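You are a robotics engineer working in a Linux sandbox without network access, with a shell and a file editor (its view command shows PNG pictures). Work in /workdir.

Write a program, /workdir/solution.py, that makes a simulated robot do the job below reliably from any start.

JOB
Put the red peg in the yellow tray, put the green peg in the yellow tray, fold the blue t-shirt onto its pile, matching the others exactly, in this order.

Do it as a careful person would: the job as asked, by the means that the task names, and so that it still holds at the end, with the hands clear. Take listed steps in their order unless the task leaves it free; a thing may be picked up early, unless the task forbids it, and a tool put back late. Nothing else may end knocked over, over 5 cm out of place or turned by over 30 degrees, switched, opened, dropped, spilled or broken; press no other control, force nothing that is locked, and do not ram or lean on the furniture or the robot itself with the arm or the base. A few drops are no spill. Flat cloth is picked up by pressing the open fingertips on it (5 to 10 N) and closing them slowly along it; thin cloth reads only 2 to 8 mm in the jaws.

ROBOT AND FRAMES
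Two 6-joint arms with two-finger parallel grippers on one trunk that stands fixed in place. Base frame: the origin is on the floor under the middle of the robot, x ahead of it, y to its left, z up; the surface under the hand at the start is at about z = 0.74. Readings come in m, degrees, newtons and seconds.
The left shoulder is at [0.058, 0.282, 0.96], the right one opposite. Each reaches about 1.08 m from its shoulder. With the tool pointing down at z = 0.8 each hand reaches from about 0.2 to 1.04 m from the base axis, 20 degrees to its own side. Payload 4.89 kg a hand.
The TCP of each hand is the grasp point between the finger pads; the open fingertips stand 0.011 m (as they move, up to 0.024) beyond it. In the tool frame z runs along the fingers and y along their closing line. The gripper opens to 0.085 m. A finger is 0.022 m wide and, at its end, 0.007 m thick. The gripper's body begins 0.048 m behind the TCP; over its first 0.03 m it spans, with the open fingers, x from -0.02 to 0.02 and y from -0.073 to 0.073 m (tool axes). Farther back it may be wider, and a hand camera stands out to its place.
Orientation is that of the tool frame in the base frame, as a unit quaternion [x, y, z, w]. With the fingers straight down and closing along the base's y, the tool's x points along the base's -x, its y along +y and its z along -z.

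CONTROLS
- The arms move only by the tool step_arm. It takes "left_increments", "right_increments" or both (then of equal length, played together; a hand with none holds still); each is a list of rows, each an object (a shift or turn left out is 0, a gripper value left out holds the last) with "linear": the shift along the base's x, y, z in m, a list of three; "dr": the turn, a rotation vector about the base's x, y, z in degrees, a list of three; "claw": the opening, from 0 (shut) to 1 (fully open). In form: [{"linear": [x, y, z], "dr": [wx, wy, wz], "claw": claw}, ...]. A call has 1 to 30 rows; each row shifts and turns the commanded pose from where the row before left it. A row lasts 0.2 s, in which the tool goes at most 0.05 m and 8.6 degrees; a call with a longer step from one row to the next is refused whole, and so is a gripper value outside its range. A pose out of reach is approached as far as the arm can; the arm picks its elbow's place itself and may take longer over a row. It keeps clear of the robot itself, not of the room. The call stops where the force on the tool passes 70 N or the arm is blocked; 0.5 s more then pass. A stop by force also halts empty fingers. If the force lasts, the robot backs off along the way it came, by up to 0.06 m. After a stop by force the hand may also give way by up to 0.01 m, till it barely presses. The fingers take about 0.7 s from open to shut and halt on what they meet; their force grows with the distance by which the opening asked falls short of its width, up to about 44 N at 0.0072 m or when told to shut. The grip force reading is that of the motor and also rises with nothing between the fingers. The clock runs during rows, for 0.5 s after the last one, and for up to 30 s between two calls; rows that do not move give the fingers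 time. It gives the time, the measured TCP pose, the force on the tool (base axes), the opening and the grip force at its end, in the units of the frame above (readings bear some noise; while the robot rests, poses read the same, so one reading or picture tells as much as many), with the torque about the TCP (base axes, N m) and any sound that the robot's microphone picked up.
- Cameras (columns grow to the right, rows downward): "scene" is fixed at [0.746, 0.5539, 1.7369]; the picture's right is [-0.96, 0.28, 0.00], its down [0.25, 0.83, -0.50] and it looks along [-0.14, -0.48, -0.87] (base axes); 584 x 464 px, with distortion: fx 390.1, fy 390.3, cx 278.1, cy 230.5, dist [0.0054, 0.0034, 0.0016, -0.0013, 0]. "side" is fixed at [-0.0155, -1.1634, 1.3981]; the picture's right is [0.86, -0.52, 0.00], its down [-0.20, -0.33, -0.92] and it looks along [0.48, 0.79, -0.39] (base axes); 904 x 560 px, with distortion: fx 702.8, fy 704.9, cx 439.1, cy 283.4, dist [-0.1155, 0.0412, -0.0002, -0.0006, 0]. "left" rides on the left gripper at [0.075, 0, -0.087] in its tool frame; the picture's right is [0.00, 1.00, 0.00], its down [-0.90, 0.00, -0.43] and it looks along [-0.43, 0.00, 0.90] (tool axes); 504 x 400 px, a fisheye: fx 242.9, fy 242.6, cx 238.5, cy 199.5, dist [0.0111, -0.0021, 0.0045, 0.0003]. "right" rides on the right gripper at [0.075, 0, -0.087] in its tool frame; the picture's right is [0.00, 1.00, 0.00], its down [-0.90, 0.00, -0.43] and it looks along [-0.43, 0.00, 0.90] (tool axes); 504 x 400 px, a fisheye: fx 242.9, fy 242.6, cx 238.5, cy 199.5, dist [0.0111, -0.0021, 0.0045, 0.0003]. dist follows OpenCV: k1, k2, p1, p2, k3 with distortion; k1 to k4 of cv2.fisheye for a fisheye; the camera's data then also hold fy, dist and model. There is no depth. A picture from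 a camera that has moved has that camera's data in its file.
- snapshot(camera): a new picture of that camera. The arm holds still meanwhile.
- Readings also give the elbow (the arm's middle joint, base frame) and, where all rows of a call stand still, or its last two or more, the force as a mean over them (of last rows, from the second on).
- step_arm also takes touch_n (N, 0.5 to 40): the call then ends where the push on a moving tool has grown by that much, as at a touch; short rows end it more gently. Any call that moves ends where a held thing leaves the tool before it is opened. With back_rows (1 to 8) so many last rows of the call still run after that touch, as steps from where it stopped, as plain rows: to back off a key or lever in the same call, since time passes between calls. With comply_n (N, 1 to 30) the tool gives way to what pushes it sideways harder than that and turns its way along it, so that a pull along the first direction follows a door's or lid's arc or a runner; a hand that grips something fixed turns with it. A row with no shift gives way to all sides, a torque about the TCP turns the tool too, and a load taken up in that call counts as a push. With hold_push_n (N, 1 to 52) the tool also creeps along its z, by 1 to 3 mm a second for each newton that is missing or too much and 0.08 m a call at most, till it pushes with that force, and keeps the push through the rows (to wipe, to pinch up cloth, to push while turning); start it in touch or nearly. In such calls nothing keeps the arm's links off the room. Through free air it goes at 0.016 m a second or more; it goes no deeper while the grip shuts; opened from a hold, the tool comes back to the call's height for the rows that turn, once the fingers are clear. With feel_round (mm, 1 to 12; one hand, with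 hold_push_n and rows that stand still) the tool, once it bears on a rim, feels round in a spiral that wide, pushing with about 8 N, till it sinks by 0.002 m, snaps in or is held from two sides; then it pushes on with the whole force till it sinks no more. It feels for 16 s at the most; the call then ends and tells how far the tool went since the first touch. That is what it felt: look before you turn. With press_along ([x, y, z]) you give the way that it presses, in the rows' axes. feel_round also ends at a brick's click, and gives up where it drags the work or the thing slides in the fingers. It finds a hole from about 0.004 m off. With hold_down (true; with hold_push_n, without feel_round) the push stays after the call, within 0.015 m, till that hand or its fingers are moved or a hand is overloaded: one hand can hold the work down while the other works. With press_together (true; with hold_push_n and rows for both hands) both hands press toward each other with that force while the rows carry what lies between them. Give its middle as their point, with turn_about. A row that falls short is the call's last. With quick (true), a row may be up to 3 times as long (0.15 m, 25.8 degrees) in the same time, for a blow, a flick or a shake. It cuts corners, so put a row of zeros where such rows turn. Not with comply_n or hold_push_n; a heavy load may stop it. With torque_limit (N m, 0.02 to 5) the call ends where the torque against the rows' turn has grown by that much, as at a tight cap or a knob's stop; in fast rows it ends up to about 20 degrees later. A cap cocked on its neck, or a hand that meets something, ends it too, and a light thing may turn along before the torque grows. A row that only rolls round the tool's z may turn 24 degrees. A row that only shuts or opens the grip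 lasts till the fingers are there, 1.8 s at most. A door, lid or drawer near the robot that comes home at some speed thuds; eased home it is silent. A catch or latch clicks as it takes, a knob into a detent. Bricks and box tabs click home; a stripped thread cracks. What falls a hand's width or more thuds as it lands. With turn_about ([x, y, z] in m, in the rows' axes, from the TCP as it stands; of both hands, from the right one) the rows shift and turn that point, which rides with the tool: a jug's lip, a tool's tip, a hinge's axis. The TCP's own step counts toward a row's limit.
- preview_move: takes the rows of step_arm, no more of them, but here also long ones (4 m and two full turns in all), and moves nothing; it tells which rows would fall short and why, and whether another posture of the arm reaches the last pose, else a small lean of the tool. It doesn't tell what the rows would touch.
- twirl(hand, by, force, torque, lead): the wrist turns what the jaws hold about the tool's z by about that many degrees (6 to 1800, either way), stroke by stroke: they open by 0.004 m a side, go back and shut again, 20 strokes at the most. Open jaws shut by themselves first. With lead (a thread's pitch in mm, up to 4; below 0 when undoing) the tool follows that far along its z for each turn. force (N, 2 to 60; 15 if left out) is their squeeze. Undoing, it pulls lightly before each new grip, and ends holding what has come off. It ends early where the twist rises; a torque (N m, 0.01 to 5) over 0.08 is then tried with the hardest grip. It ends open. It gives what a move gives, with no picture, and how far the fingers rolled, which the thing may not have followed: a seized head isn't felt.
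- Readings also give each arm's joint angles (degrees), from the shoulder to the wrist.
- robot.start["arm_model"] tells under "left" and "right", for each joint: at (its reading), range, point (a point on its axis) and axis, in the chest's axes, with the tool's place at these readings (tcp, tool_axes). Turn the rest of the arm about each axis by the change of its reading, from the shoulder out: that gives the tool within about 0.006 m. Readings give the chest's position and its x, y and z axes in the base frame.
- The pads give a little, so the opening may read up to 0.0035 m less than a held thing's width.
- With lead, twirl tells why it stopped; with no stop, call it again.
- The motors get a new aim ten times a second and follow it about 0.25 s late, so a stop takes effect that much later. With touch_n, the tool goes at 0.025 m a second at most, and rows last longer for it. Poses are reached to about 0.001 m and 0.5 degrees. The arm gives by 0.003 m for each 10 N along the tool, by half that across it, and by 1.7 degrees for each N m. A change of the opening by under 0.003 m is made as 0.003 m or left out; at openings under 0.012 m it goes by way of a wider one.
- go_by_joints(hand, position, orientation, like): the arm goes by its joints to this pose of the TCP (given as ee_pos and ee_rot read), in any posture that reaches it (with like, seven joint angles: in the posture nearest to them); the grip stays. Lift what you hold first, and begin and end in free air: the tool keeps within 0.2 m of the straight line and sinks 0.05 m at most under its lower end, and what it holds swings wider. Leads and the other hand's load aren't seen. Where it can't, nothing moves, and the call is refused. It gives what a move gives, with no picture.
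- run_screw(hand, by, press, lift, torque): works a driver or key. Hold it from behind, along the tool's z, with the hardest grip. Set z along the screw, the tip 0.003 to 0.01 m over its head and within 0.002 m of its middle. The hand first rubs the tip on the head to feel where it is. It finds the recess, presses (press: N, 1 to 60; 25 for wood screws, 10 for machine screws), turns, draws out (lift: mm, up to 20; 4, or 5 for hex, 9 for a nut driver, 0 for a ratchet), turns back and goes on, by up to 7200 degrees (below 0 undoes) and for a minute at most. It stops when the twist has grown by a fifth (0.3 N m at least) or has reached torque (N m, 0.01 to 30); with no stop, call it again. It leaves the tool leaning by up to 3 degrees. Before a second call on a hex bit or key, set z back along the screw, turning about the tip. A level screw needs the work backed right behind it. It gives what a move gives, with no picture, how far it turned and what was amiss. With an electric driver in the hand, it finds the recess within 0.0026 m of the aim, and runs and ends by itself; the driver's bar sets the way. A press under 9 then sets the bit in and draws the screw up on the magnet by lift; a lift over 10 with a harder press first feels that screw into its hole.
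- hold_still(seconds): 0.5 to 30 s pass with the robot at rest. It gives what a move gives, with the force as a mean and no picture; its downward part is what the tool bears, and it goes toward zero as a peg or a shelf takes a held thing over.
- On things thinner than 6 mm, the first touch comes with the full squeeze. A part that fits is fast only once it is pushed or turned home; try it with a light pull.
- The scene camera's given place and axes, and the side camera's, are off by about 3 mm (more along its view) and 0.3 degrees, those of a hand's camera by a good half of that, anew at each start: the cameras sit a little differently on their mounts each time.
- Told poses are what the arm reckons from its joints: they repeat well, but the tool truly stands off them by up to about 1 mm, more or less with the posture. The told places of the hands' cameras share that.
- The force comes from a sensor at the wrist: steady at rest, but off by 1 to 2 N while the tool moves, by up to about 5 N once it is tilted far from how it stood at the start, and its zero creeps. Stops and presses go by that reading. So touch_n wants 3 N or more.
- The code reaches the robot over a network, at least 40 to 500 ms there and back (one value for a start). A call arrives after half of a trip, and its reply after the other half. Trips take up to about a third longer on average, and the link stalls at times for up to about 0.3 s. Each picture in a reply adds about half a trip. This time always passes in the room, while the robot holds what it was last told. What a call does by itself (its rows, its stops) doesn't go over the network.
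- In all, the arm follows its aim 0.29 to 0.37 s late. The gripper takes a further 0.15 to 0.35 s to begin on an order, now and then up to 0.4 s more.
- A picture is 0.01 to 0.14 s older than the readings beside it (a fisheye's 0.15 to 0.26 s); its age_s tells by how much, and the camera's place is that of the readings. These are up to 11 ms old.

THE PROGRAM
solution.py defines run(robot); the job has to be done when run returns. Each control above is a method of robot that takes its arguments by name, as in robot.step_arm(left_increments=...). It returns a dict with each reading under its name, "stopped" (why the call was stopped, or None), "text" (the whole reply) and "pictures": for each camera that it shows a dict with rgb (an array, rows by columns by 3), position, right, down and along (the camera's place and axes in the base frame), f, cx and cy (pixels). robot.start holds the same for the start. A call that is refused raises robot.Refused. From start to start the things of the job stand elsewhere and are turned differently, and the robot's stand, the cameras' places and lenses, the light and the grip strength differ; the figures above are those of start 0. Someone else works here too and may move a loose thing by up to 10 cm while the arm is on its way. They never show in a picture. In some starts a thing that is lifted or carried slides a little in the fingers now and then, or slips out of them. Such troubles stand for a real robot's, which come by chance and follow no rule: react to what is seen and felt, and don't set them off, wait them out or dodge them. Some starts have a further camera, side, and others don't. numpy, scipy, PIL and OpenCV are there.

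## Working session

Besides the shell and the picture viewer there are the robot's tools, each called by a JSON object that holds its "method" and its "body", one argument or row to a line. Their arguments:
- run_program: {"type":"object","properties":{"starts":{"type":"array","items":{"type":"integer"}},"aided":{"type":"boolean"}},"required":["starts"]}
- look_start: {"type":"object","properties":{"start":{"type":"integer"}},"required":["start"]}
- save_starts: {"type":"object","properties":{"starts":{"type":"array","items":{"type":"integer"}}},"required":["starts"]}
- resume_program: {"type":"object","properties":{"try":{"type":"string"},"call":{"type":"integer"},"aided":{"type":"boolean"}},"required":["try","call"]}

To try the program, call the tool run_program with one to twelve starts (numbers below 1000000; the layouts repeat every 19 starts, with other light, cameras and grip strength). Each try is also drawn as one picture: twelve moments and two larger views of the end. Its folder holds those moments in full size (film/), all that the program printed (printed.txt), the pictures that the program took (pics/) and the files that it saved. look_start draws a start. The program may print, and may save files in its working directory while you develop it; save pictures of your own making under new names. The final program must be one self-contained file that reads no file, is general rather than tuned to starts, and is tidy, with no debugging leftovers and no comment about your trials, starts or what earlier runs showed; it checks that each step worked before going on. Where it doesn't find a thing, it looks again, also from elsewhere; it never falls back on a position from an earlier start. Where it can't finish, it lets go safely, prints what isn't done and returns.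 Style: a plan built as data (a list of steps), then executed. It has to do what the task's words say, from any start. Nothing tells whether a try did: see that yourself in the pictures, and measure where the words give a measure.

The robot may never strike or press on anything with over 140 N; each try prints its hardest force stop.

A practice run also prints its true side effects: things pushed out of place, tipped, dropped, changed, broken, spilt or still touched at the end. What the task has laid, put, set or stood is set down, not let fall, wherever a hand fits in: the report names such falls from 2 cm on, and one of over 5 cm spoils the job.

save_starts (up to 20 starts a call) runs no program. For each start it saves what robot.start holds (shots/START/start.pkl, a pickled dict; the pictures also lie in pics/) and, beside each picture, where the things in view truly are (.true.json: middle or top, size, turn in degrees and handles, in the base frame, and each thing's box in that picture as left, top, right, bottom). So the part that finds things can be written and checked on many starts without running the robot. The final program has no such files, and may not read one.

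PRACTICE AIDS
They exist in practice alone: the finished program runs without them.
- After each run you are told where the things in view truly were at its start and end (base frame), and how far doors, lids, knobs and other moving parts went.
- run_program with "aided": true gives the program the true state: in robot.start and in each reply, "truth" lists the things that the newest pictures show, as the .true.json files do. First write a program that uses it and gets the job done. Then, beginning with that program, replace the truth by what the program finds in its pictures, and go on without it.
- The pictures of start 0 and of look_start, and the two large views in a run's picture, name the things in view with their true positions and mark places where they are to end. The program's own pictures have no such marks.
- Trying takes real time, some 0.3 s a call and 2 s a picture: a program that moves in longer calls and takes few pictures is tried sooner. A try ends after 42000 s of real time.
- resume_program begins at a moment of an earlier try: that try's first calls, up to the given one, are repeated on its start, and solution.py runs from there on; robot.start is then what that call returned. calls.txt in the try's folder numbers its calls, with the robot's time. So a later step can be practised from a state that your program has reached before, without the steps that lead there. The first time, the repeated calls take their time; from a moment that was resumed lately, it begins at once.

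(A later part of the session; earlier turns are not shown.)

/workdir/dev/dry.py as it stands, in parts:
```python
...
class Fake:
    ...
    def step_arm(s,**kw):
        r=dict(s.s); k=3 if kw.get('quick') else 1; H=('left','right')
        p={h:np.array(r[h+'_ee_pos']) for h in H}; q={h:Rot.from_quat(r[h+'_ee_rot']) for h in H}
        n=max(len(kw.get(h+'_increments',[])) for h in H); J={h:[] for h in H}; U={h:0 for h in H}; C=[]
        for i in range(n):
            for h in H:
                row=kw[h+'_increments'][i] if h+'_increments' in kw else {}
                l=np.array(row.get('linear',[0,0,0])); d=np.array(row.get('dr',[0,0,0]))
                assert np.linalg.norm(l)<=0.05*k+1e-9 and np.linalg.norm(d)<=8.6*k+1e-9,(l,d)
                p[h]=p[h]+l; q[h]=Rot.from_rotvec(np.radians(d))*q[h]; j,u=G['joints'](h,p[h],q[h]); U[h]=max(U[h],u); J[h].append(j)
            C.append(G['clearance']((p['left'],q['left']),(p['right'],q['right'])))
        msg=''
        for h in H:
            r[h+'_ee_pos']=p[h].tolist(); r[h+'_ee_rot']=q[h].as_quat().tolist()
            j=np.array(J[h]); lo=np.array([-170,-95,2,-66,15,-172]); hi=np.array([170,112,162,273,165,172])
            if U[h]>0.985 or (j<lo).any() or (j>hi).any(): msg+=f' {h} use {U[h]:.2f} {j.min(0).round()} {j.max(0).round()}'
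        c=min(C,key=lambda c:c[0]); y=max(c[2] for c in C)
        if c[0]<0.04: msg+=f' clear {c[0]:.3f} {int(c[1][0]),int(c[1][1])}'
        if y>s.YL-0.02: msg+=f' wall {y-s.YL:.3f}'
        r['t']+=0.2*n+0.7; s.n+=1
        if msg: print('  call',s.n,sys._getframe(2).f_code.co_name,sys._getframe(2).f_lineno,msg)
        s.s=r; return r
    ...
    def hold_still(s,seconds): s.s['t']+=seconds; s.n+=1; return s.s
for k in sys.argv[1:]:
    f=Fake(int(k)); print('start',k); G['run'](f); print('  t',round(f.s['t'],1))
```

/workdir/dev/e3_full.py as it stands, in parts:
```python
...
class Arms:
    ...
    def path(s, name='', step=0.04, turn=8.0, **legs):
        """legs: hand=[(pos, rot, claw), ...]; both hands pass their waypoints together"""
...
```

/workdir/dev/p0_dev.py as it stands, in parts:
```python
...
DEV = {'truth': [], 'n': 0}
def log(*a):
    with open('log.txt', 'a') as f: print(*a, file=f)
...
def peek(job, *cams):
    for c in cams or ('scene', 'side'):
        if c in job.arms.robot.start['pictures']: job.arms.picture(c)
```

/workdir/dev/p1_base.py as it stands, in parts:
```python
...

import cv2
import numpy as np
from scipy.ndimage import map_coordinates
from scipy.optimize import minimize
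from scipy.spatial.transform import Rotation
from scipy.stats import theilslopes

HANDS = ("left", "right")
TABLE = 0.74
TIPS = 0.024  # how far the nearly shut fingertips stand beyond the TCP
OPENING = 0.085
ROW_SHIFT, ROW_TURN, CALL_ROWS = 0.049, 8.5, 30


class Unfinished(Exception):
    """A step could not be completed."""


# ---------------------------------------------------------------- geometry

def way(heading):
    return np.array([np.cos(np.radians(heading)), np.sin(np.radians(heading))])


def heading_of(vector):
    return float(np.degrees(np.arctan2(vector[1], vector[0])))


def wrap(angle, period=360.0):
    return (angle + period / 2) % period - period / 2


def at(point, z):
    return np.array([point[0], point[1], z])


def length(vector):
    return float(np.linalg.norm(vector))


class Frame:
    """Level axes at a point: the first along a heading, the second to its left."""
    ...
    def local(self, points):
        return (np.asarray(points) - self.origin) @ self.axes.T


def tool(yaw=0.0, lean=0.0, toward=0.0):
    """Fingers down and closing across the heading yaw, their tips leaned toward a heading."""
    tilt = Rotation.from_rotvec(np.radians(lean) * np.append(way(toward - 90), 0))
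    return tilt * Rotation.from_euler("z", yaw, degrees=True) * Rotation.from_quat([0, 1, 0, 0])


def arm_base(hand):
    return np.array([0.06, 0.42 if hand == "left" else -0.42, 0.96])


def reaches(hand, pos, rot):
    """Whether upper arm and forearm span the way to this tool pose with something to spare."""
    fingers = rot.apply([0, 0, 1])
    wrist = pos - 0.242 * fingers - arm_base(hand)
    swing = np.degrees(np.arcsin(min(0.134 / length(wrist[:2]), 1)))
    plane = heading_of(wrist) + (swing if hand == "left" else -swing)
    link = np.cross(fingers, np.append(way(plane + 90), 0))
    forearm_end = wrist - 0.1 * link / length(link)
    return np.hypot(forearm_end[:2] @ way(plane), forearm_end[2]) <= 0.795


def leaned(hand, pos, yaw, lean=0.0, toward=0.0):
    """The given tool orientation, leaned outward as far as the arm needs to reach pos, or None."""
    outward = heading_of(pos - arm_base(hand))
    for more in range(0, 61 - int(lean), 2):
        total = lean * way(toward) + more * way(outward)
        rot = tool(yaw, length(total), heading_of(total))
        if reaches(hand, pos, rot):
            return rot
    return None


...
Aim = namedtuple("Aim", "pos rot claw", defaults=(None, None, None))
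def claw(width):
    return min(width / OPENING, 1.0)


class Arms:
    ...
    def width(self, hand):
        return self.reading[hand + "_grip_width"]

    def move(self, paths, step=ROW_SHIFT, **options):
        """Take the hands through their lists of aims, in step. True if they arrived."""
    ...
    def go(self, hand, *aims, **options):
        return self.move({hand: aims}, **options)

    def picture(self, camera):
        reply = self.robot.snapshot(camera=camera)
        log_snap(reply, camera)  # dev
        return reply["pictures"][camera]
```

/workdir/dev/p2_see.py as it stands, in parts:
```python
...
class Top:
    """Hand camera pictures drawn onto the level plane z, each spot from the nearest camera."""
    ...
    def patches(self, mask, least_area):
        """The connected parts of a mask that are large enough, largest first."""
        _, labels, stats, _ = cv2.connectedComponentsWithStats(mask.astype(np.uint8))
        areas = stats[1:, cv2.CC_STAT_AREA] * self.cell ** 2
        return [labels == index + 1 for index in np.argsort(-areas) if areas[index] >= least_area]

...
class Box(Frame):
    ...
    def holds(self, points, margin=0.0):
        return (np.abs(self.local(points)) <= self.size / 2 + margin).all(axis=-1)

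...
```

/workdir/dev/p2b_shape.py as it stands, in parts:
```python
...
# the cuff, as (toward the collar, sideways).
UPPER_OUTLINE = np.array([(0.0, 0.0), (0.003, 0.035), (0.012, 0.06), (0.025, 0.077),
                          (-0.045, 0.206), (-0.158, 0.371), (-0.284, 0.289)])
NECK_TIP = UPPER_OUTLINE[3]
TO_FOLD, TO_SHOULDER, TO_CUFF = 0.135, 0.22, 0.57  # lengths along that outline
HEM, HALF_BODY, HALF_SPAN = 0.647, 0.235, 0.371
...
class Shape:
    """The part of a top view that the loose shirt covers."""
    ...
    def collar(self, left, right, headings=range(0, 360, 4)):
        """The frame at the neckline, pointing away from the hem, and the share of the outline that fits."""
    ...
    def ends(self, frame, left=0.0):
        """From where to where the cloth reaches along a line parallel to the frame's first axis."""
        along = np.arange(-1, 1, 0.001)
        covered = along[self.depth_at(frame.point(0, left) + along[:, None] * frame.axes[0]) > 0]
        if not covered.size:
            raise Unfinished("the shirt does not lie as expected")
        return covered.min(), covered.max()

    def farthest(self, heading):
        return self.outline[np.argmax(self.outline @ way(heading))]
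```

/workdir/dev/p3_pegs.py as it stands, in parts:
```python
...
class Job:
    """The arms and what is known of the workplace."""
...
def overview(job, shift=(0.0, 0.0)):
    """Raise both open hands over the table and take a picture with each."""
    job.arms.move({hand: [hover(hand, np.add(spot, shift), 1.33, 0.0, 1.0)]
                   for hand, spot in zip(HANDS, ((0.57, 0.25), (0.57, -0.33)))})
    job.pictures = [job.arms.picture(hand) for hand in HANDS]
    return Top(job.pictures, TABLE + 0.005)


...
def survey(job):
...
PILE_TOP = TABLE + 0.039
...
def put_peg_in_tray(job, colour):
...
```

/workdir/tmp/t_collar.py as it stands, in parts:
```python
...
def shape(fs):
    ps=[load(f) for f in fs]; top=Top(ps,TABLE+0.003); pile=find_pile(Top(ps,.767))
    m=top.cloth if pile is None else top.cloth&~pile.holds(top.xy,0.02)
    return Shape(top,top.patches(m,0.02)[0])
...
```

View /workdir/tmp/v.png

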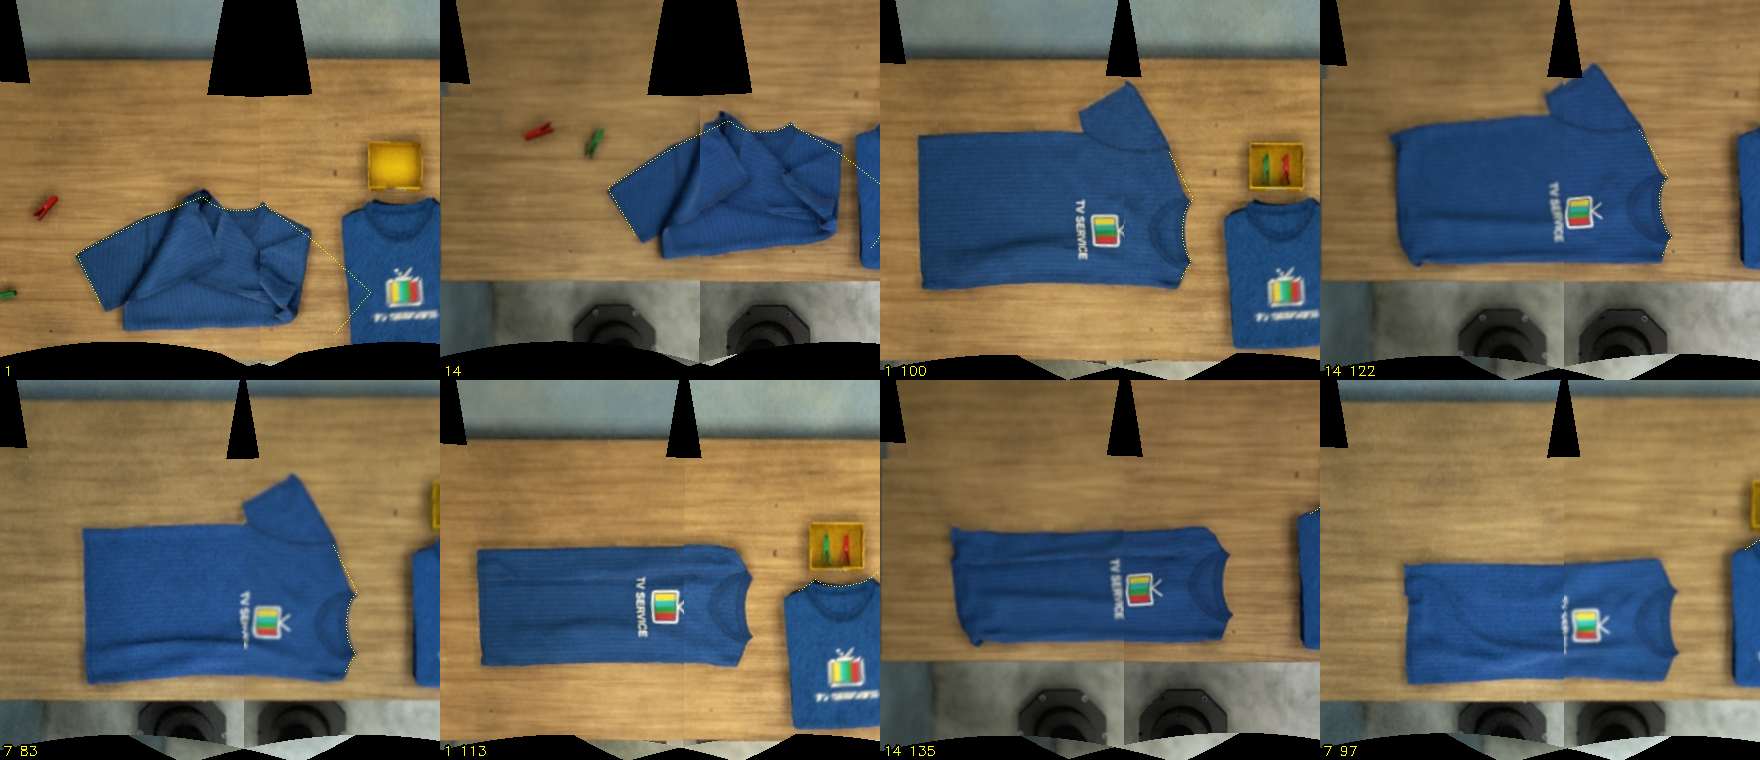

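```bash
cd /workdir && cat > tmp/t2.py <<'E'
exec(open('/workdir/tmp/t_collar.py').read().split("if __name__")[0])
for k,n in ((1,100),(14,122),(7,83),(4,97),(6,100)):
    d=f'/workdir/runs/009_start{k}/pics'; 
    fs=sorted(glob.glob(f'{d}/*_left.png')); fs=[f for f in fs if int(os.path.basename(f)[:3])>=n-14 and os.path.exists(f'{d}/{int(os.path.basename(f)[:3])+1:03d}_right.png')]
    if k in(1,14,7): fs=[f'{d}/{n:03d}_left.png']
    n=int(os.path.basename(fs[0])[:3]); sh=shape([f'{d}/{n:03d}_left.png',f'{d}/{n+1:03d}_right.png'])
    fr,fit=sh.collar(TO_FOLD,TO_FOLD); 
    print(k,n,round(fit,2),round(fr.heading,1),[round(sh.ends(fr,s)[1],3) for s in (-.12,-.1,-.085,-.075,-.06,-.04,0,.04,.06,.075,.085,.1,.12,.14,.17,.2,.25,.3)], fr.local(sh.farthest(fr.heading+75)).round(3))
E
python3 tmp/t2.py | sed 's/np.float64//g;s/[()]//g'
```

```text
1 100 0.71 -92.8 [0.004, 0.01, 0.019, 0.017, 0.011, 0.008, 0.001, 0.004, 0.01, 0.007, -0.001, -0.009, -0.018, -0.026, -0.035, -0.046, -0.072, -0.107] [-0.155  0.358]
14 122 0.75 -88.3 [0.004, 0.009, 0.02, 0.023, 0.013, 0.006, 0.0, 0.004, 0.014, 0.005, -0.001, -0.008, -0.017, -0.023, -0.033, -0.047, -0.079, -0.112] [-0.155  0.353]
7 83 0.76 -86.6 [-0.014, -0.003, 0.0, 0.009, 0.012, 0.005, 0.0, 0.005, 0.012, 0.021, 0.02, 0.011, 0.005, -0.001, -0.01, -0.015, -0.032, -0.058] [-0.113  0.385]
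4 97 0.73 -91.1 [0.004, 0.011, 0.021, 0.018, 0.011, 0.005, 0.002, 0.004, 0.011, 0.006, 0.0, -0.008, -0.018, -0.026, -0.039, -0.052, -0.087, -0.121] [-0.168  0.347]
6 89 0.77 -18.7 [0.01, 0.014, 0.019, 0.024, 0.015, 0.005, -0.006, 0.006, 0.016, 0.027, 0.028, 0.013, -0.006, -0.043, -0.059, -0.079, -0.12, -0.161] [-0.201  0.34 ]
```

```bash
cd /workdir && python3 - <<'E'
import re
s=open('dev/p2b_shape.py').read()
s=s.replace("""UPPER_OUTLINE = np.array([(0.0, 0.0), (0.003, 0.035), (0.012, 0.06), (0.025, 0.077),
                          (-0.045, 0.206), (-0.158, 0.371), (-0.284, 0.289)])""","""UPPER_OUTLINE = np.array([(0.0, 0.0), (0.003, 0.03), (0.011, 0.055), (0.021, 0.071), (0.003, 0.096),
                          (-0.034, 0.207), (-0.137, 0.374), (-0.268, 0.3)])""")
open('dev/p2b_shape.py','w').write(s)
E
python3 tmp/t2.py | sed 's/np.float64//g;s/[()]//g'; python3 tmp/t_collar.py | head -15
```

```text
1 100 0.93 -89.5 [-0.007, 0.003, 0.008, 0.016, 0.011, 0.006, 0.001, 0.007, 0.012, 0.017, 0.01, 0.002, -0.008, -0.015, -0.022, -0.032, -0.052, -0.081] [-0.134  0.374]
14 122 0.98 -84.7 [-0.004, 0.003, 0.01, 0.018, 0.012, 0.006, 0.0, 0.006, 0.013, 0.019, 0.008, 0.002, -0.005, -0.01, -0.019, -0.029, -0.057, -0.085] [-0.132  0.37 ]
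7 83 0.95 -89.2 [-0.004, 0.004, 0.01, 0.017, 0.012, 0.005, 0.001, 0.006, 0.012, 0.019, 0.009, 0.004, -0.003, -0.01, -0.019, -0.027, -0.051, -0.077] [-0.13   0.372]
4 97 0.93 -87.5 [-0.003, 0.003, 0.008, 0.016, 0.012, 0.005, 0.002, 0.004, 0.012, 0.018, 0.011, 0.002, -0.007, -0.014, -0.024, -0.032, -0.064, -0.093] [-0.146  0.365]
6 89 0.63 -23.4 [0.022, 0.024, 0.03, 0.03, 0.017, 0.006, -0.006, 0.008, 0.017, 0.019, 0.014, -0.003, -0.047, -0.061, -0.082, -0.109, -0.157, -0.206] [-0.227  0.313]
1 [-0.008 -0.002] -0.4 0.52 0.33 0.5
14 [-0.008 -0.005] -1.3 0.52 0.29 0.5
17 [-0.008 -0.002] -0.8 0.54 0.3 0.5
18 [-0.009 -0.004] -0.6 0.53 0.3 0.5
2 [-0.004  0.003] -0.1 0.53 0.29 0.5
3 [-0.005 -0.011] -1.4 0.51 0.29 0.5
4 [-0.008 -0.006] -1.1 0.55 0.3 0.5
5 [-0.007  0.001] 0.0 0.54 0.3 0.5
6 [-0.008 -0.002] -2.2 0.56 0.3 0.5
7 [-0.005  0.002] 0.0 0.54 0.27 0.5
8 [-0.009  0.001] -0.2 0.55 0.3 0.5
9 [-0.008 -0.003] -1.2 0.54 0.3 0.5
1 100 [ 0.569 -0.157] -89.5 0.93 [-0.654  0.017] [-0.651  0.016] [-0.655  0.001] 0.26
14 122 [ 0.632 -0.251] -85.0 0.97 [-0.652  0.017] [-0.633  0.018] [-0.654  0.   ] 0.247
7 83 [ 0.539 -0.268] -90.1 0.94 [-0.654  0.016] [-0.654  0.015] [-0.651  0.   ] 0.261
```

```bash
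cd /workdir && sed -i 's/^HEM, HALF_BODY, HALF_SPAN = .*/HEM, HALF_BODY, HALF_SPAN = 0.654, 0.235, 0.374/' dev/p2b_shape.py && python3 - <<'E'
s=open('dev/p1_base.py').read()
s=s.replace('''def reaches(hand, pos, rot):
    """Whether upper arm and forearm span the way to this tool pose with something to spare."""''','''def reaches(hand, pos, rot, spare=0.022):
    """Whether upper arm and forearm span the way to this tool pose with this much to spare."""''')
s=s.replace("forearm_end[2]) <= 0.795","forearm_end[2]) <= 0.817 - spare")
s=s.replace("def leaned(hand, pos, yaw, lean=0.0, toward=0.0):","def leaned(hand, pos, yaw, lean=0.0, toward=0.0, spare=0.022):")
s=s.replace("""    for more in range(0, 61 - int(lean), 2):
        total = lean * way(toward) + more * way(outward)
        rot = tool(yaw, length(total), heading_of(total))
        if reaches(hand, pos, rot):
            return rot
    return None""","""    for share in np.linspace(0, 1, 31):
        total = (1 - share) * lean * way(toward) + share * MOST_LEAN * way(outward)
        rot = tool(yaw, length(total), heading_of(total))
        if reaches(hand, pos, rot, spare):
            return rot
    return None""")
s=s.replace("OPENING = 0.085\n","OPENING = 0.085\nMOST_LEAN = 60.0\n",1)
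open('dev/p1_base.py','w').write(s)
E
cat > dev/p4_shirt.py <<'E'
# ---------------------------------------------------------------- handling cloth

Grip = namedtuple("Grip", "point yaw opening floor rake", defaults=(0.04, TABLE, 0.0))
FINGERTIP = 0.0225  # how far the half open fingertips stand beyond the TCP


def hold(hand, tip, yaw, lean=0.0, toward=0.0, spare=0.022):
    """The aim that puts the fingertips at tip, leaning as asked or as the reach demands."""
    rot = tool(yaw, lean, toward)
    for _ in range(3):
        pos = tip - FINGERTIP * rot.apply([0, 0, 1])
        rot = leaned(hand, pos, yaw, lean, toward, spare) or tool(yaw, MOST_LEAN, heading_of(pos - arm_base(hand)))
    return Aim(tip - FINGERTIP * rot.apply([0, 0, 1]), rot)


def fingertips(arms, hand):
    return arms.pos[hand] + FINGERTIP * arms.rot[hand].apply([0, 0, 1])


def pinch_pose(hand, grip):
    """The pose that presses the fingertips on a spot, leaning across the closing line if the reach demands it."""
    for lean in sorted(range(-24, 25, 4), key=abs):
        tilt = lean * way(grip.yaw) + grip.rake * way(grip.yaw + 90)
        rot = tool(grip.yaw, length(tilt), heading_of(tilt))
        tip = at(grip.point, grip.floor + 0.0105 * np.sin(np.radians(abs(lean))))
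        pos = tip - FINGERTIP * rot.apply([0, 0, 1])
        if reaches(hand, pos, rot, 0.015):
            return pos, rot
    raise Unfinished("the shirt lies out of reach")


def holding(arms, *hands):
    return all(0.0012 < arms.width(hand) < 0.025 for hand in hands)


def pinch(job, **grips):
    """Press the open fingertips on the cloth and close them along it."""
    arms = job.arms
    poses = {hand: pinch_pose(hand, grip) for hand, grip in grips.items()}
    log("   pinch", {h: (np.round(g.point, 3).tolist(), round(g.yaw), round(np.degrees(poses[h][1].apply([0, 0, 1])[2] * 0 + np.arccos(-poses[h][1].apply([0, 0, 1])[2])))) for h, g in grips.items()})  # dev
    arms.move({hand: [Aim(pos + [0, 0, rise], rot, claw(grips[hand].opening)) for rise in (0.08, 0.04)]
               for hand, (pos, rot) in poses.items()})
    arms.move({hand: [Aim(pos + [0, 0, rise]) for rise in (0.0125, 0.0045, 0.0)] + [Aim(claw=0.0)]
               for hand, (pos, rot) in poses.items()})


def release(job, *hands, opening=0.035):
    arms = job.arms
    paths = {}
    for hand in hands:
        back = arms.pos[hand] - 0.035 * arms.rot[hand].apply([0, 0, 1])
        inward = 0.02 * way(heading_of(arm_base(hand) - back)) * (length((arm_base(hand) - back)[:2]) > 0.7)
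        paths[hand] = [Aim(claw=claw(opening)), Aim(back), Aim(back + at(inward, 0.035))]
    arms.move(paths)


def carry(job, *stations, step=ROW_SHIFT):
    """Take the held cloth through stations, each of which gives an aim for both hands."""
    job.arms.move({hand: [station[hand] for station in stations] for hand in HANDS}, step)


def swing(job, goal, yaws, count=5):
    """Stations on the way to goal, between which the line through both hands turns evenly."""
    start = [fingertips(job.arms, hand) for hand in HANDS]
    end = [goal[hand].pos + FINGERTIP * goal[hand].rot.apply([0, 0, 1]) for hand in HANDS]
    first, last = (heading_of(right - left) for left, right in (start, end))
    stations = []
    for share in np.arange(1, count) / count:
        left, right = np.add(start, share * np.subtract(end, start))
        spacing = np.interp(share, (0, 1), [length((right - left)[:2]) for left, right in (start, end)])
        half = spacing / 2 * way(first + share * wrap(last - first))
        middle = (left + right)[:2] / 2
        stations.append({hand: hold(hand, at(middle + sign * half, tip[2]), np.interp(share, (0, 1), yaws[hand]))
                         for hand, sign, tip in zip(HANDS, (-1, 1), (left, right))})
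    return stations + [goal]


def loose_shirt(job, top):
    x, y = top.xy[..., 0], top.xy[..., 1]
    on_table = (x > job.table.near - 0.06) & (x < job.table.far) & (y < job.table.left)
    parts = top.patches(top.cloth & on_table & ~job.pile.holds(top.xy, 0.015), 0.02)
    return Shape(top, parts[0]) if parts else None


def look_at_shirt(job):
    top = overview(job, (0.03, 0.05))
    if "DRY" in globals(): top = DRY_TOP(job)  # dev
    peek(job, "side")  # dev
    return loose_shirt(job, top)


# ---------------------------------------------------------------- folding

HALF_WIDTH = 0.14  # of the folded shirt
ROLL = 0.004  # how much more cloth a rounded fold takes than shows from above
NECK_Y = 0.41  # where the neckline lies while the shirt is folded along the table's front edge
ALONG = range(60, 121, 4)


def hang_and_lay(job, yaws, left_y, spacing, drop, end_x, end_lean):
    """Hang the shirt from both hands over the back of the table and lay it down toward the robot."""
    def station(x, z, lean):
        return {hand: hold(hand, at((x, y), z), 90, lean, 0) for hand, y in zip(HANDS, (left_y, left_y - spacing))}

    start_x = min(end_x + drop + 0.04, job.table.far - 0.07, 1.0)
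    low = TABLE + 0.008 + 0.022 * np.sin(np.radians(end_lean))
    carry(job, *swing(job, station(start_x, TABLE + drop + 0.01, 15), {hand: (yaws[hand], 90) for hand in HANDS}))
    peek(job, "side")  # dev
    carry(job, station(start_x - 0.06, TABLE + drop - 0.1, 15),
          station((start_x + end_x) / 2 - 0.03, TABLE + 0.41 * drop, end_lean),
          station(end_x + 0.03, low + 0.02, end_lean), station(end_x, low, end_lean), step=0.04)
    release(job, *HANDS)


def spread_shirt(job):
    """Lift the heap by its shoulders, take one side of the shirt by both ends and lay it flat, face up."""
    arms = job.arms
    shirt = look_at_shirt(job)
    neck, fit = shirt.collar(TO_CUFF, TO_CUFF)
    log("   heap", neck.origin.round(3), round(neck.heading, 1), round(fit, 2))  # dev
    pinch(job, left=Grip(neck.point(-0.068, 0.215), neck.heading), right=Grip(neck.point(-0.035, -0.143), neck.heading))

    lane = Frame((max(job.table.near + 0.06, 0.36), max(0.12, job.pile.origin[1] + 0.63)), 6)
    run = max(min(job.table.near + 0.53, 0.96) - lane.origin[0], 0.46)

    def shoulders(along, z):
        return {"left": hold("left", at(lane.point(along), z - 0.03), lane.heading, 20, lane.heading),
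                "right": hold("right", at(lane.point(along + 0.01, -0.31), z), lane.heading, 20, lane.heading)}

    raised = {hand: Aim(arms.pos[hand] + at(-0.08 * way(neck.heading), 0.2)) for hand in HANDS}
    carry(job, raised, shoulders(0.0, 1.4), shoulders(run, 1.0))
    release(job, "right", opening=0.04)
    arms.go("right", Aim(at(lane.point(0.12, -0.16), 1.08), tool(), 1.0))
    top = Top([arms.picture("right")], TABLE + 0.003)
    if "DRY" in globals(): top = DRY_TOP(job, [lane.point(0.02, 0.02), lane.point(0.02, -0.45), lane.point(0.4, -0.45), lane.point(0.4, 0.02)])  # dev
    peek(job, "side")  # dev
    corner = Frame(loose_shirt(job, top).farthest(lane.heading + 140), lane.heading)
    pinch(job, right=Grip(corner.point(0.025, -0.03), lane.heading))
    hang_and_lay(job, dict.fromkeys(HANDS, lane.heading), NECK_Y - 0.075, 0.54, 0.56, max(job.table.near, 0.37), 0)


def fold_first_side(job):
    """Pinch the far fold line and turn the shirt over by it, so that this side falls on its back."""
    shirt = look_at_shirt(job)
    neck, fit = shirt.collar(TO_FOLD, TO_SHOULDER, ALONG)
    side = shirt.side(neck, -0.6, -0.32, -1)
    flap = HALF_BODY - HALF_WIDTH - ROLL
    hem = shirt.ends(side, flap)[0]
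    log("   flat", neck.origin.round(3), round(neck.heading, 1), round(fit, 2), "side", round(side.heading, 1), neck.local(side.point(hem)).round(3), round(shirt.area, 3))  # dev
    at_collar, at_hem = neck.point(-0.034, -HALF_WIDTH - ROLL), side.point(hem + 0.022, flap)
    yaw = heading_of(at_collar - at_hem)
    pinch(job, left=Grip(at_collar, yaw), right=Grip(at_hem, yaw))
    hang_and_lay(job, dict.fromkeys(HANDS, yaw), NECK_Y - 0.034, length(at_collar - at_hem) - 0.008,
                 HALF_WIDTH + HALF_SPAN, max(job.table.near + 0.04, 0.43), 10)


def fold_over(job, fold, grips, ends, rise, end_z, end_lean):
    """Carry what the hands hold over the line of a frame to the given places, given in that frame."""
    stations = []
    for share, height in ((0.2, 0.45), (0.42, 0.95), (0.58, 0.95), (0.85, 0.3), (1.0, 0.0)):
        station = {}
        for hand, grip in grips.items():
            start = fold.local(grip.point)
            place = start + share * (ends[hand] - start)
            z = end_z + height * rise * abs(start[1])
            station[hand] = hold(hand, at(fold.point(*place), z), grip.yaw, share * end_lean,
                                 fold.heading + 90 * np.sign(start[1]))
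        stations.append(station)
    carry(job, *stations, step=0.04)
    peek(job, "side")  # dev
    release(job, *HANDS)


def fold_second_side(job):
    """Take the far sleeve and the far corner of the hem and lay them over the back."""
    shirt = look_at_shirt(job)
    neck, fit = shirt.collar(TO_FOLD, TO_SHOULDER, ALONG)
    first = shirt.side(neck, -0.6, -0.08, 1)
    fold = Frame(first.point(0, -2 * HALF_WIDTH), first.heading)
    local = fold.local(shirt.points)
    sleeve = local[local[:, 1] < local[:, 1].min() + 0.06].mean(axis=0)
    side = shirt.side(fold, -0.6, -0.32, -1)
    corner = fold.local(side.point(shirt.ends(side, 0.035)[0] + 0.022, 0.022))
    log("   one side", neck.origin.round(3), round(neck.heading, 1), round(fit, 2), "fold", round(first.heading, 1), first.local(neck.origin).round(3), "sleeve", sleeve.round(3), "corner", corner.round(3), round(shirt.area, 3))  # dev
    grips = {"left": Grip(fold.point(*sleeve), fold.heading), "right": Grip(fold.point(*corner), fold.heading)}
    pinch(job, **grips)
    ends = {hand: np.array([along, -left - 0.02 - 2 * ROLL]) for hand, (along, left) in zip(HANDS, (sleeve, corner))}
    fold_over(job, fold, grips, ends, 0.7, TABLE + 0.02, 15)


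GRIP_APART = 0.117  # from the middle of the folded shirt to each hand


def fold_in_half(job):
    """Take both shoulders and lay them on the hem."""
    shirt = look_at_shirt(job)
    neck, fit = shirt.collar(TO_FOLD, TO_FOLD, ALONG)
    near, far = shirt.side(neck, -0.6, -0.08, 1), shirt.side(neck, -0.6, -0.08, -1)
    strip = Frame((near.origin + far.origin) / 2, (near.heading + far.heading) / 2)
    log("   strip", neck.origin.round(3), round(neck.heading, 1), round(fit, 2), round(near.heading, 1), round(far.heading, 1), strip.local(neck.origin).round(3), "widths", [np.round(shirt.ends(Frame(strip.point(u), strip.heading + 90)), 3).tolist() for u in (-0.05, -0.15, -0.3, -0.45, -0.6)])  # dev
    fold = Frame(strip.point(-HEM / 2), strip.heading - 90)
    grips, ends = {}, {}
    for hand, left in zip(HANDS, (-GRIP_APART, GRIP_APART)):
        hem, shoulder = shirt.ends(strip, left)
        log("     ", hand, round(hem, 3), round(shoulder, 3))  # dev
        grips[hand] = Grip(strip.point(shoulder - 0.024, left), fold.heading, floor=TABLE + 0.001)
        ends[hand] = fold.local(strip.point(hem + 0.032, left))
        if V["flip"]: grips[hand] = Grip(strip.point(hem + 0.022, left), fold.heading, floor=TABLE + 0.001); ends[hand] = fold.local(strip.point(shoulder - 0.055, left))  # dev
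    pinch(job, **grips)
    fold_over(job, fold, grips, ends, 0.85, TABLE + 0.026, 20)


def lay_on_pile(job):
    """Pinch all layers at both shoulders, lift the folded shirt and draw it onto the pile from the front."""
    arms, pile = job.arms, job.pile
    shirt = look_at_shirt(job)
    neck, fit = shirt.collar(TO_FOLD, TO_FOLD, ALONG if V["flip"] else [heading + 180 for heading in ALONG])
    sides = [shirt.side(neck, -0.29, -0.05, sign) for sign in (1, -1)]
    bundle = Frame((sides[0].origin + sides[1].origin) / 2, (sides[0].heading + sides[1].heading) / 2)
    log("   bundle", neck.origin.round(3), round(neck.heading, 1), round(fit, 2), bundle.local(neck.origin).round(3), "widths", [np.round(shirt.ends(Frame(bundle.point(u), bundle.heading + 90)), 3).tolist() for u in (-0.05, -0.15, -0.28)], "lengths", [np.round(shirt.ends(bundle, s), 3).tolist() for s in (0.117, 0.071, 0, -0.071, -0.117)])  # dev
    grips = {}
    for hand, sign in zip(HANDS, (1, -1)):
        sign *= -1 if V["flip"] else 1  # dev
        shoulder = shirt.ends(bundle, sign * GRIP_APART)[1]
        edge = sign * bundle.local(sides[sign < 0].point(-0.03))[1]
        outward = bundle.heading + sign * V["angle"]
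        yaw = wrap(outward + 90 - V["yaw0"][hand], 180) + V["yaw0"][hand]
        point = bundle.point(shoulder - V["in_u"], sign * (edge - V["in_s"]))
        grips[hand] = Grip(point, yaw, V["opening"], TABLE + V["floor"], -V["rake"] * np.sign(way(yaw + 90) @ way(outward)))
    pinch(job, **grips)
    peek(job, "left", "right", "side")  # dev
    turn = 90 + pile.heading - wrap(bundle.heading - 90, 180)
    yaws = {hand: (grip.yaw, grip.yaw + turn) for hand, grip in grips.items()}
    gather = V["opening"] / 2 * way(V["angle"])
    half = length(grips["left"].point - grips["right"].point) / 2 - gather[1]
    end = 0.178 - 0.025 - V["in_u"] - gather[0]
    shift = np.zeros(2)
    goal = at(pile.point(end, half), PILE_TOP + 0.03)
    while not reaches("left", *hold("left", goal + at(shift, 0), yaws["left"][1], spare=0.006)[:2], 0.005):
        shift -= 0.003 * way(heading_of(goal - arm_base("left")))
    log("   shift", shift.round(3), round(half, 3), round(end, 3))  # dev

    def station(along, height, lean):
        return {hand: hold(hand, at(pile.point(along, sign * half) + shift, PILE_TOP + height), yaws[hand][1],
                           lean, pile.heading, 0.006) for hand, sign in zip(HANDS, (1, -1))}

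    carry(job, {hand: hold(hand, at(grip.point - 0.12 * way(bundle.heading), TABLE + 0.2), grip.yaw) for hand, grip in grips.items()},
          {hand: hold(hand, at(grip.point - 0.2 * way(bundle.heading), TABLE + 0.36), grip.yaw) for hand, grip in grips.items()})
    carry(job, *swing(job, station(-0.2, 0.32, 0), yaws))
    peek(job)  # dev
    carry(job, station(-0.15, 0.26, 0), station(end - 0.12, 0.12, 5), station(end - 0.03, 0.04, V["lean"]), station(end, 0.022, V["lean"]), step=0.035)
    peek(job)  # dev
    release(job, *HANDS, opening=0.04)


E
cat > dev/e5.py <<'E'
V = {}
VARIANTS = {  # closing angle from the length axis, insets, opening, floor, rake, end lean
    'P1': dict(flip=0, angle=0, in_u=0.021, in_s=0.024, opening=0.045, floor=0.002, rake=8, lean=20, yaw0=dict(left=0, right=0)),
    'P2': dict(flip=0, angle=0, in_u=0.027, in_s=0.024, opening=0.06, floor=0.0, rake=0, lean=0, yaw0=dict(left=0, right=0)),
    'P3': dict(flip=0, angle=90, in_u=0.03, in_s=0.018, opening=0.05, floor=0.002, rake=8, lean=20, yaw0=dict(left=-90, right=-90)),
    'P4': dict(flip=0, angle=45, in_u=0.028, in_s=0.024, opening=0.055, floor=0.002, rake=8, lean=20, yaw0=dict(left=0, right=0)),
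    'P5': dict(flip=1, angle=0, in_u=0.024, in_s=0.024, opening=0.045, floor=0.002, rake=8, lean=0, yaw0=dict(left=0, right=0)),
}
STARTS = {0.5833: 0, 0.5542: 1, 0.6604: 2, 0.6826: 3, 0.614: 4, 0.5296: 5, 0.5288: 6, 0.4187: 7, 0.6126: 8, 0.6709: 9, 0.5623: 10, 0.5207: 11, 0.6293: 12, 0.6236: 13, 0.6528: 14}
def final(job):
    job.arms.move({'left': [Aim(at((0.55, 0.15), 1.15), tool(), 1.0)], 'right': [Aim(at(job.pile.origin + [0.03, 0], 1.2), tool(), 1.0)]}); job.arms.picture('right'); peek(job)
def run(robot):
    job = Job(robot); k = STARTS.get(robot.start['left_ee_pos'][0])
    V.update(VARIANTS[{0: 'P1', 1: 'P3', 3: 'P2', 4: 'P1', 7: 'P4', 12: 'P5'}.get(k, 'P4')])
    try:
        if 'DRY' in globals(): DRY_SURVEY(job)
        else:
            survey(job)
            for c in ('red', 'green'): put_peg_in_tray(job, c)
    except Unfinished as e:
        print('pegs:', e)
    for stage in (spread_shirt, fold_first_side, fold_second_side, fold_in_half, lay_on_pile, final):
        log('STAGE', stage.__name__); DEV['stage'] = stage.__name__; stage(job)
E
cat > dev/build.sh <<'E'
cd /workdir/dev; cat p0_dev.py p1_base.py p2_see.py p2b_shape.py p3_pegs.py p4_shirt.py "$@" > ../solution.py
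E
python3 - <<'E'
s=open('/workdir/dev/dry.py').read()
s=s.replace("for k in sys.argv[1:]:",'''import cv2
def thing(job,name): return [t for t in job.arms.robot.start['truth'] if t['name']==name]
def DRY_SURVEY(job):
    T=thing(job,'peg tray')[0]['top']; job.table=G['Table'](T[0]-.48,T[0]+.27,T[1]+1.19,T[1]-.41); G['overview'](job)
    job.pile=G['Box']((T[0]-.265,([t['centre'][1] for t in thing(job,'folded blue t-shirt')]+[T[1]])[0]),2,(.35,.275))
def DRY_TOP(job,poly=None):
    top=G['Top']([],.74); st=G['DEV']['stage']; X0=job.table.near; Fr=G['Frame']; U=G['UPPER_OUTLINE']
    def shirt(fr,left,right,hem=.654):
        half=np.vstack([U,[(-.24,.225),(-.654,.235)]]); P=np.vstack([half*[1,-1],half[::-1]]); 
        Q=[]
        for a,b in zip(P,np.roll(P,-1,0)): Q+=list(np.linspace(a,b,20))
        Q=np.array(Q); Q[:,1]=Q[:,1].clip(-right,left); Q[:,0]=Q[:,0].clip(-hem,1); return fr.origin+Q@fr.axes
    Y=G['NECK_Y']; x3=max(X0+.04,.43)-.015+.14
    if poly is None:
        if st=='spread_shirt':
            sh=thing(job,'blue t-shirt')[0]; N=np.array(sh['neck'][:2]); poly=shirt(Fr(N,G['heading_of'](np.array(sh['own_corners'][3][:2])-N)-109.7),1,.19,.33)
        elif st=='fold_first_side': poly=shirt(Fr((max(X0,.37)+.2,Y),90),.215,1)
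        elif st=='fold_second_side': poly=shirt(Fr((x3,Y),90),.14,1)
        elif st=='fold_in_half': poly=shirt(Fr((x3,Y),90),.14,.14)
        elif G['V'].get('flip'): poly=shirt(Fr((x3,Y),90),.14,.14,.33)
        else: poly=shirt(Fr((x3,Y-.67),-90),.14,.14,.33)
    m=np.zeros(top.seen.shape,np.uint8); cv2.fillPoly(m,[np.round((np.array(poly)-top.low)/top.cell).astype('i4')[:,::-1]],1); top.cloth=m>0; return top
G.update(DRY_SURVEY=DRY_SURVEY,DRY_TOP=DRY_TOP)
for k in sys.argv[1:]:''')
s=s.replace("if msg: print('  call',s.n,sys._getframe(2).f_code.co_name,sys._getframe(2).f_lineno,msg)","if msg: print('  call',s.n,G['DEV'].get('stage'),sys._getframe(2).f_code.co_name,sys._getframe(3).f_lineno,msg)")
s=s.replace("if U[h]>0.985","if U[h]>0.996")
open('/workdir/dev/dry.py','w').write(s)
E
sh dev/build.sh e5.py; rm -f tmp/log.txt; python3 dev/dry.py 0 1 3 4 7 12 14 13
```

```text
start 0<string>:660: RuntimeWarning: invalid value encountered in arccos
Traceback (most recent call last):
  File "/workdir/dev/dry.py", line 62, in <module>
    f=Fake(int(k)); print('start',k); G['run'](f); print('  t',round(f.s['t'],1))
                                      ~~~~~~~~^^^
  File "<string>", line 898, in run
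  File "<string>", line 741, in spread_shirt
  File "<string>", line 660, in pinch
ValueError: cannot convert float NaN to integer
```

```bash
cd /workdir && python3 - <<'E'
s=open('dev/p4_shirt.py').read()
s=s.replace("round(np.degrees(poses[h][1].apply([0, 0, 1])[2] * 0 + np.arccos(-poses[h][1].apply([0, 0, 1])[2])))","round(np.degrees(np.arcsin(length(poses[h][1].apply([0, 0, 1])[:2]))))")
open('dev/p4_shirt.py','w').write(s)
E
sh dev/build.sh e5.py; rm -f tmp/log.txt; python3 dev/dry.py 0 1 3 4 7 12 14 13; grep -v "^[0-9]" tmp/log.txt | cut -c1-250 | sed -n 1,20p;  grep -E "shift|pinch \{" tmp/log.txt | tail -14 | cut -c1-200
```

```text
start 0
  call 44 fold_in_half pinch 829  clear 0.009 (5, 6)
  call 45 fold_in_half pinch 829  clear 0.026 (5, 6)
  call 46 fold_in_half carry 789  clear 0.022 (5, 6)
  t 106.2
start 1
  call 44 fold_in_half pinch 829  clear 0.009 (5, 6)
  call 45 fold_in_half pinch 829  clear 0.026 (5, 6)
  call 46 fold_in_half carry 789  clear 0.022 (5, 6)
  call 59 lay_on_pile carry 869  clear 0.016 (6, 5)
  call 62 lay_on_pile carry 871  clear 0.024 (6, 5)
  t 106.0
start 3
  call 44 fold_in_half pinch 829  clear 0.009 (5, 6)
  call 45 fold_in_half pinch 829  clear 0.026 (5, 6)
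  call 46 fold_in_half carry 789  clear 0.022 (5, 6)
  t 105.8
start 4
  call 44 fold_in_half pinch 829  clear 0.010 (5, 6)
  call 45 fold_in_half pinch 829  clear 0.025 (5, 6)
  call 46 fold_in_half carry 789  clear 0.022 (5, 6)
  t 106.6
start 7
  call 1 final overview 41  wall 0.002
  call 44 fold_in_half pinch 829  clear 0.009 (5, 6)
  call 45 fold_in_half pinch 829  clear 0.026 (5, 6)
  call 46 fold_in_half carry 789  clear 0.022 (5, 6)
     T [[0.611, -0.001, 0.767], [0.553, 0.109, 0.75], [0.649, -0.08, 0.771], [0.55, 0.338, 0.741]] [0.744, 0.006, 0.742] 0.43 0.796 [[0.539, 0.346, 0.741], [0.384, 0.19, 0.751], [0.52, -0.224, 0.771], [0.74, -0.204, 0.75]] 
STAGE spread_shirt
   heap [0.745 0.007] 10.7 0.72
   pinch {'left': ([0.638, 0.206], 11, 0), 'right': ([0.737, -0.14], 11, 0)}
   pinch {'right': ([0.405, 0.18], 6, 0)}
STAGE fold_first_side
   flat [0.57  0.411] 89.9 0.99 side 91.4 [-0.655 -0.236] 0.311
   pinch {'left': ([0.714, 0.377], 90, 0), 'right': ([0.714, -0.224], 90, 0)}
STAGE fold_second_side
   one side [0.555 0.411] 89.9 0.99 fold 90.0 [-0.   -0.14] sleeve [-0.16  -0.195] corner [-0.634 -0.073] 0.263
   pinch {'left': ([0.89, 0.252], 90, 0), 'right': ([0.768, -0.223], 90, 0)}
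STAGE fold_in_half
   strip [0.555 0.411] 89.9 0.98 90.0 90.0 [-0. -0.] widths [[-0.141, 0.141], [-0.141, 0.141], [-0.141, 0.141], [-0.141, 0.141], [-0.141, 0.141]]
      left -0.657 -0.005
      right -0.657 -0.005
   pinch {'left': ([0.672, 0.382], 0, 0), 'right': ([0.438, 0.382], 0, 0)}
STAGE lay_on_pile
   bundle [ 0.555 -0.261] -90.0 0.98 [-0. -0.] widths [[-0.141, 0.141], [-0.141, 0.141], [-0.141, 0.141]] lengths [[-0.332, -0.005], [-0.332, 0.019], [-0.332, -0.001], [-0.332, 0.019], [-0.332, -0.005]]
   pinch {'left': ([0.671, -0.235], 0, 11), 'right': ([0.439, -0.235], 0, 8)}
   shift [0. 0.] 0.116 0.11
   pinch {'left': ([0.671, -0.229], 0, 0), 'right': ([0.439, -0.229], 0, 0)}
   shift [0. 0.] 0.116 0.096
   pinch {'left': ([0.747, 0.137], -5, 0), 'right': ([0.746, -0.222], -5, 0)}
   pinch {'right': ([0.505, 0.115], 6, 0)}
   pinch {'left': ([0.744, 0.377], 90, 0), 'right': ([0.744, -0.224], 90, 0)}
   pinch {'left': ([0.9, 0.252], 90, 0), 'right': ([0.778, -0.223], 90, 0)}
   pinch {'left': ([0.682, 0.382], 0, 0), 'right': ([0.448, 0.382], 0, 0)}
   pinch {'left': ([0.681, -0.235], 0, 11), 'right': ([0.449, -0.235], 0, 8)}
   shift [0. 0.] 0.116 0.11
   pinch {'left': ([0.658, 0.07], 1, 0), 'right': ([0.698, -0.287], 1, 0)}
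   pinch {'right': ([0.455, 0.115], 6, 0)}
   pinch {'left': ([0.714, 0.377], 90, 0), 'right': ([0.714, -0.224], 90, 0)}
   pinch {'left': ([0.89, 0.252], 90, 0), 'right': ([0.768, -0.223], 90, 0)}
   pinch {'left': ([0.672, 0.382], 0, 0), 'right': ([0.438, 0.382], 0, 0)}Traceback (most recent call last):
  File "/workdir/dev/dry.py", line 62, in <module>
    f=Fake(int(k)); print('start',k); G['run'](f); print('  t',round(f.s['t'],1))
                                      ~~~~~~~~^^^
  File "<string>", line 898, in run
  File "<string>", line 850, in lay_on_pile
  File "<string>", line 659, in pinch
  File "<string>", line 649, in pinch_pose
Unfinished: the shirt lies out of reach
```

```bash
cd /workdir && python3 - <<'E'
s=open('dev/p4_shirt.py').read()
s=s.replace('''    for lean in sorted(range(-24, 25, 4), key=abs):
        tilt = lean * way(grip.yaw) + grip.rake * way(grip.yaw + 90)
''','''    tilts = [(lean, rake) for lean in range(-24, 25, 4) for rake in range(-12, 13, 4)]
    for lean, rake in sorted(tilts, key=lambda tilt: abs(tilt[0]) + 4 * abs(tilt[1] - grip.rake)):
        tilt = lean * way(grip.yaw) + rake * way(grip.yaw + 90)
''')
open('dev/p4_shirt.py','w').write(s)
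E
sh dev/build.sh e5.py; rm -f tmp/log.txt; python3 dev/dry.py 7 12 14 13 4 1 | grep -v fold_in_half;  grep -E "shift|pinch \{" tmp/log.txt | cut -c1-200 | awk 'NR%7==0 || NR%7==6 || NR%7==5'; grep -n "def clearance" -A25 dev/kin.py
```

```text
start 7
  call 1 None overview 41  wall 0.002
  call 59 lay_on_pile carry 870  left use 0.99 [  28.   38.   16.   76.   86. -177.] [ 62.  57.  42.  97.  90. 174.]
  call 62 lay_on_pile carry 872  left use 0.99 [  48.   59.   14.   98.   86. -175.] [  61.   85.   20.  145.   93. -161.]
  call 65 lay_on_pile release 874  left use 0.99 [  48.   68.   16.  145.   90. -175.] [  48.   85.   41.  154.   90. -175.]
  call 66 final final 899  left use 0.90 [15.  7. 52. 89. 69. 15.] [ 46.  62.  82. 156.  90. 176.]
  t 108.2
start 12
  call 53 lay_on_pile pinch 851  clear 0.024 (3, 6)
  call 58 lay_on_pile carry 868  clear 0.020 (5, 6)
  call 59 lay_on_pile carry 870  clear 0.028 (5, 6)
  t 107.0
start 14
  call 58 lay_on_pile carry 868  clear 0.037 (5, 6)
  call 59 lay_on_pile carry 870  left use 0.99 [  26.   45.   15.   77.   86. -173.] [ 58.  58.  32.  97.  89. 178.]
  call 62 lay_on_pile carry 872  left use 0.99 [  43.   58.   14.   99.   82. -177.] [  57.   91.   23.  165.   89. -165.]
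  call 65 lay_on_pile release 874  left use 0.99 [  42.   73.   14.  165.   82. -176.] [  43.   91.   45.  178.   82. -176.]
  call 66 final final 899  left use 0.89 [15.  7. 55. 89. 57. 15.] [ 40.  66.  83. 179.  90. 175.]
  t 107.0
start 13
  call 59 lay_on_pile carry 870  left use 0.99 [  28.   38.   15.   74.   86. -177.] [ 63.  59.  42. 102.  90. 175.] clear 0.037 (5, 1)
  call 62 lay_on_pile carry 872  left use 0.99 [  48.   60.   14.  103.   85. -173.] [  62.   90.   21.  159.   89. -160.]
  call 65 lay_on_pile release 874  left use 0.99 [  47.   71.   14.  159.   84. -173.] [  48.   90.   44.  170.   85. -172.]
  call 66 final final 899  left use 0.89 [15.  7. 54. 89. 60. 15.] [ 45.  65.  82. 172.  90. 178.]
  t 107.8
start 4
  t 106.6
start 1
  call 59 lay_on_pile carry 870  clear 0.016 (6, 5)
  call 62 lay_on_pile carry 872  clear 0.024 (6, 5)
  t 106.0
   pinch {'left': ([0.672, 0.382], 0, 0), 'right': ([0.438, 0.382], 0, 0)}
   pinch {'left': ([0.671, -0.228], 45, 4), 'right': ([0.439, -0.228], -45, 8)}
   shift [0. 0.] 0.097 0.106
   pinch {'left': ([0.672, -0.224], 0, 0), 'right': ([0.438, -0.224], 0, 0)}
   pinch {'left': ([0.671, 0.382], 0, 8), 'right': ([0.439, 0.382], 0, 11)}
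   shift [0. 0.] 0.116 0.107
   pinch {'left': ([0.732, 0.382], 0, 0), 'right': ([0.498, 0.382], 0, 4)}
   pinch {'left': ([0.731, -0.228], 45, 8), 'right': ([0.499, -0.228], -45, 8)}
   shift [-0.03   0.038] 0.097 0.106
   pinch {'left': ([0.672, 0.382], 0, 0), 'right': ([0.438, 0.382], 0, 0)}
   pinch {'left': ([0.671, -0.228], 45, 4), 'right': ([0.439, -0.228], -45, 8)}
   shift [0. 0.] 0.097 0.106
   pinch {'left': ([0.682, 0.382], 0, 0), 'right': ([0.448, 0.382], 0, 0)}
   pinch {'left': ([0.681, -0.235], 0, 11), 'right': ([0.449, -0.235], 0, 8)}
   shift [0. 0.] 0.116 0.11
   pinch {'left': ([0.672, 0.382], 0, 0), 'right': ([0.438, 0.382], 0, 0)}
   pinch {'left': ([0.677, -0.226], -90, 9), 'right': ([0.433, -0.226], -90, 8)}
   shift [0. 0.] 0.097 0.123
25:def clearance(L, R):
26-    p, r = beads(chain('left', *L)[2]); q, s = beads(chain('right', *R)[2])
27-    d = np.linalg.norm(p[:, None] - q[None], axis=2) - r[:, None] - s[None]
28-    i, j = np.unravel_index(d.argmin(), d.shape)
29-    return d.min(), (i // 12, j // 12), (p[:, 1] + r).max()
```

```bash
cd /workdir && sed -i "s/'P4': dict(flip=0, angle=45, in_u=0.028, in_s=0.024/'P4': dict(flip=0, angle=30, in_u=0.026, in_s=0.024/" dev/e5.py && sh dev/build.sh e5.py; rm -f tmp/log.txt; python3 dev/dry.py 7 | grep -v fold_in_half
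```

```text
start 7
  call 1 None overview 41  wall 0.002
  call 59 lay_on_pile carry 870  left use 0.98 [  28.   38.   20.   75.   86. -175.] [ 62.  55.  41.  99.  90. 176.]
  call 62 lay_on_pile carry 872  left use 0.99 [  49.   56.   14.  100.   86. -179.] [ 61.  85.  24. 140.  94. 180.]
  t 107.8
```

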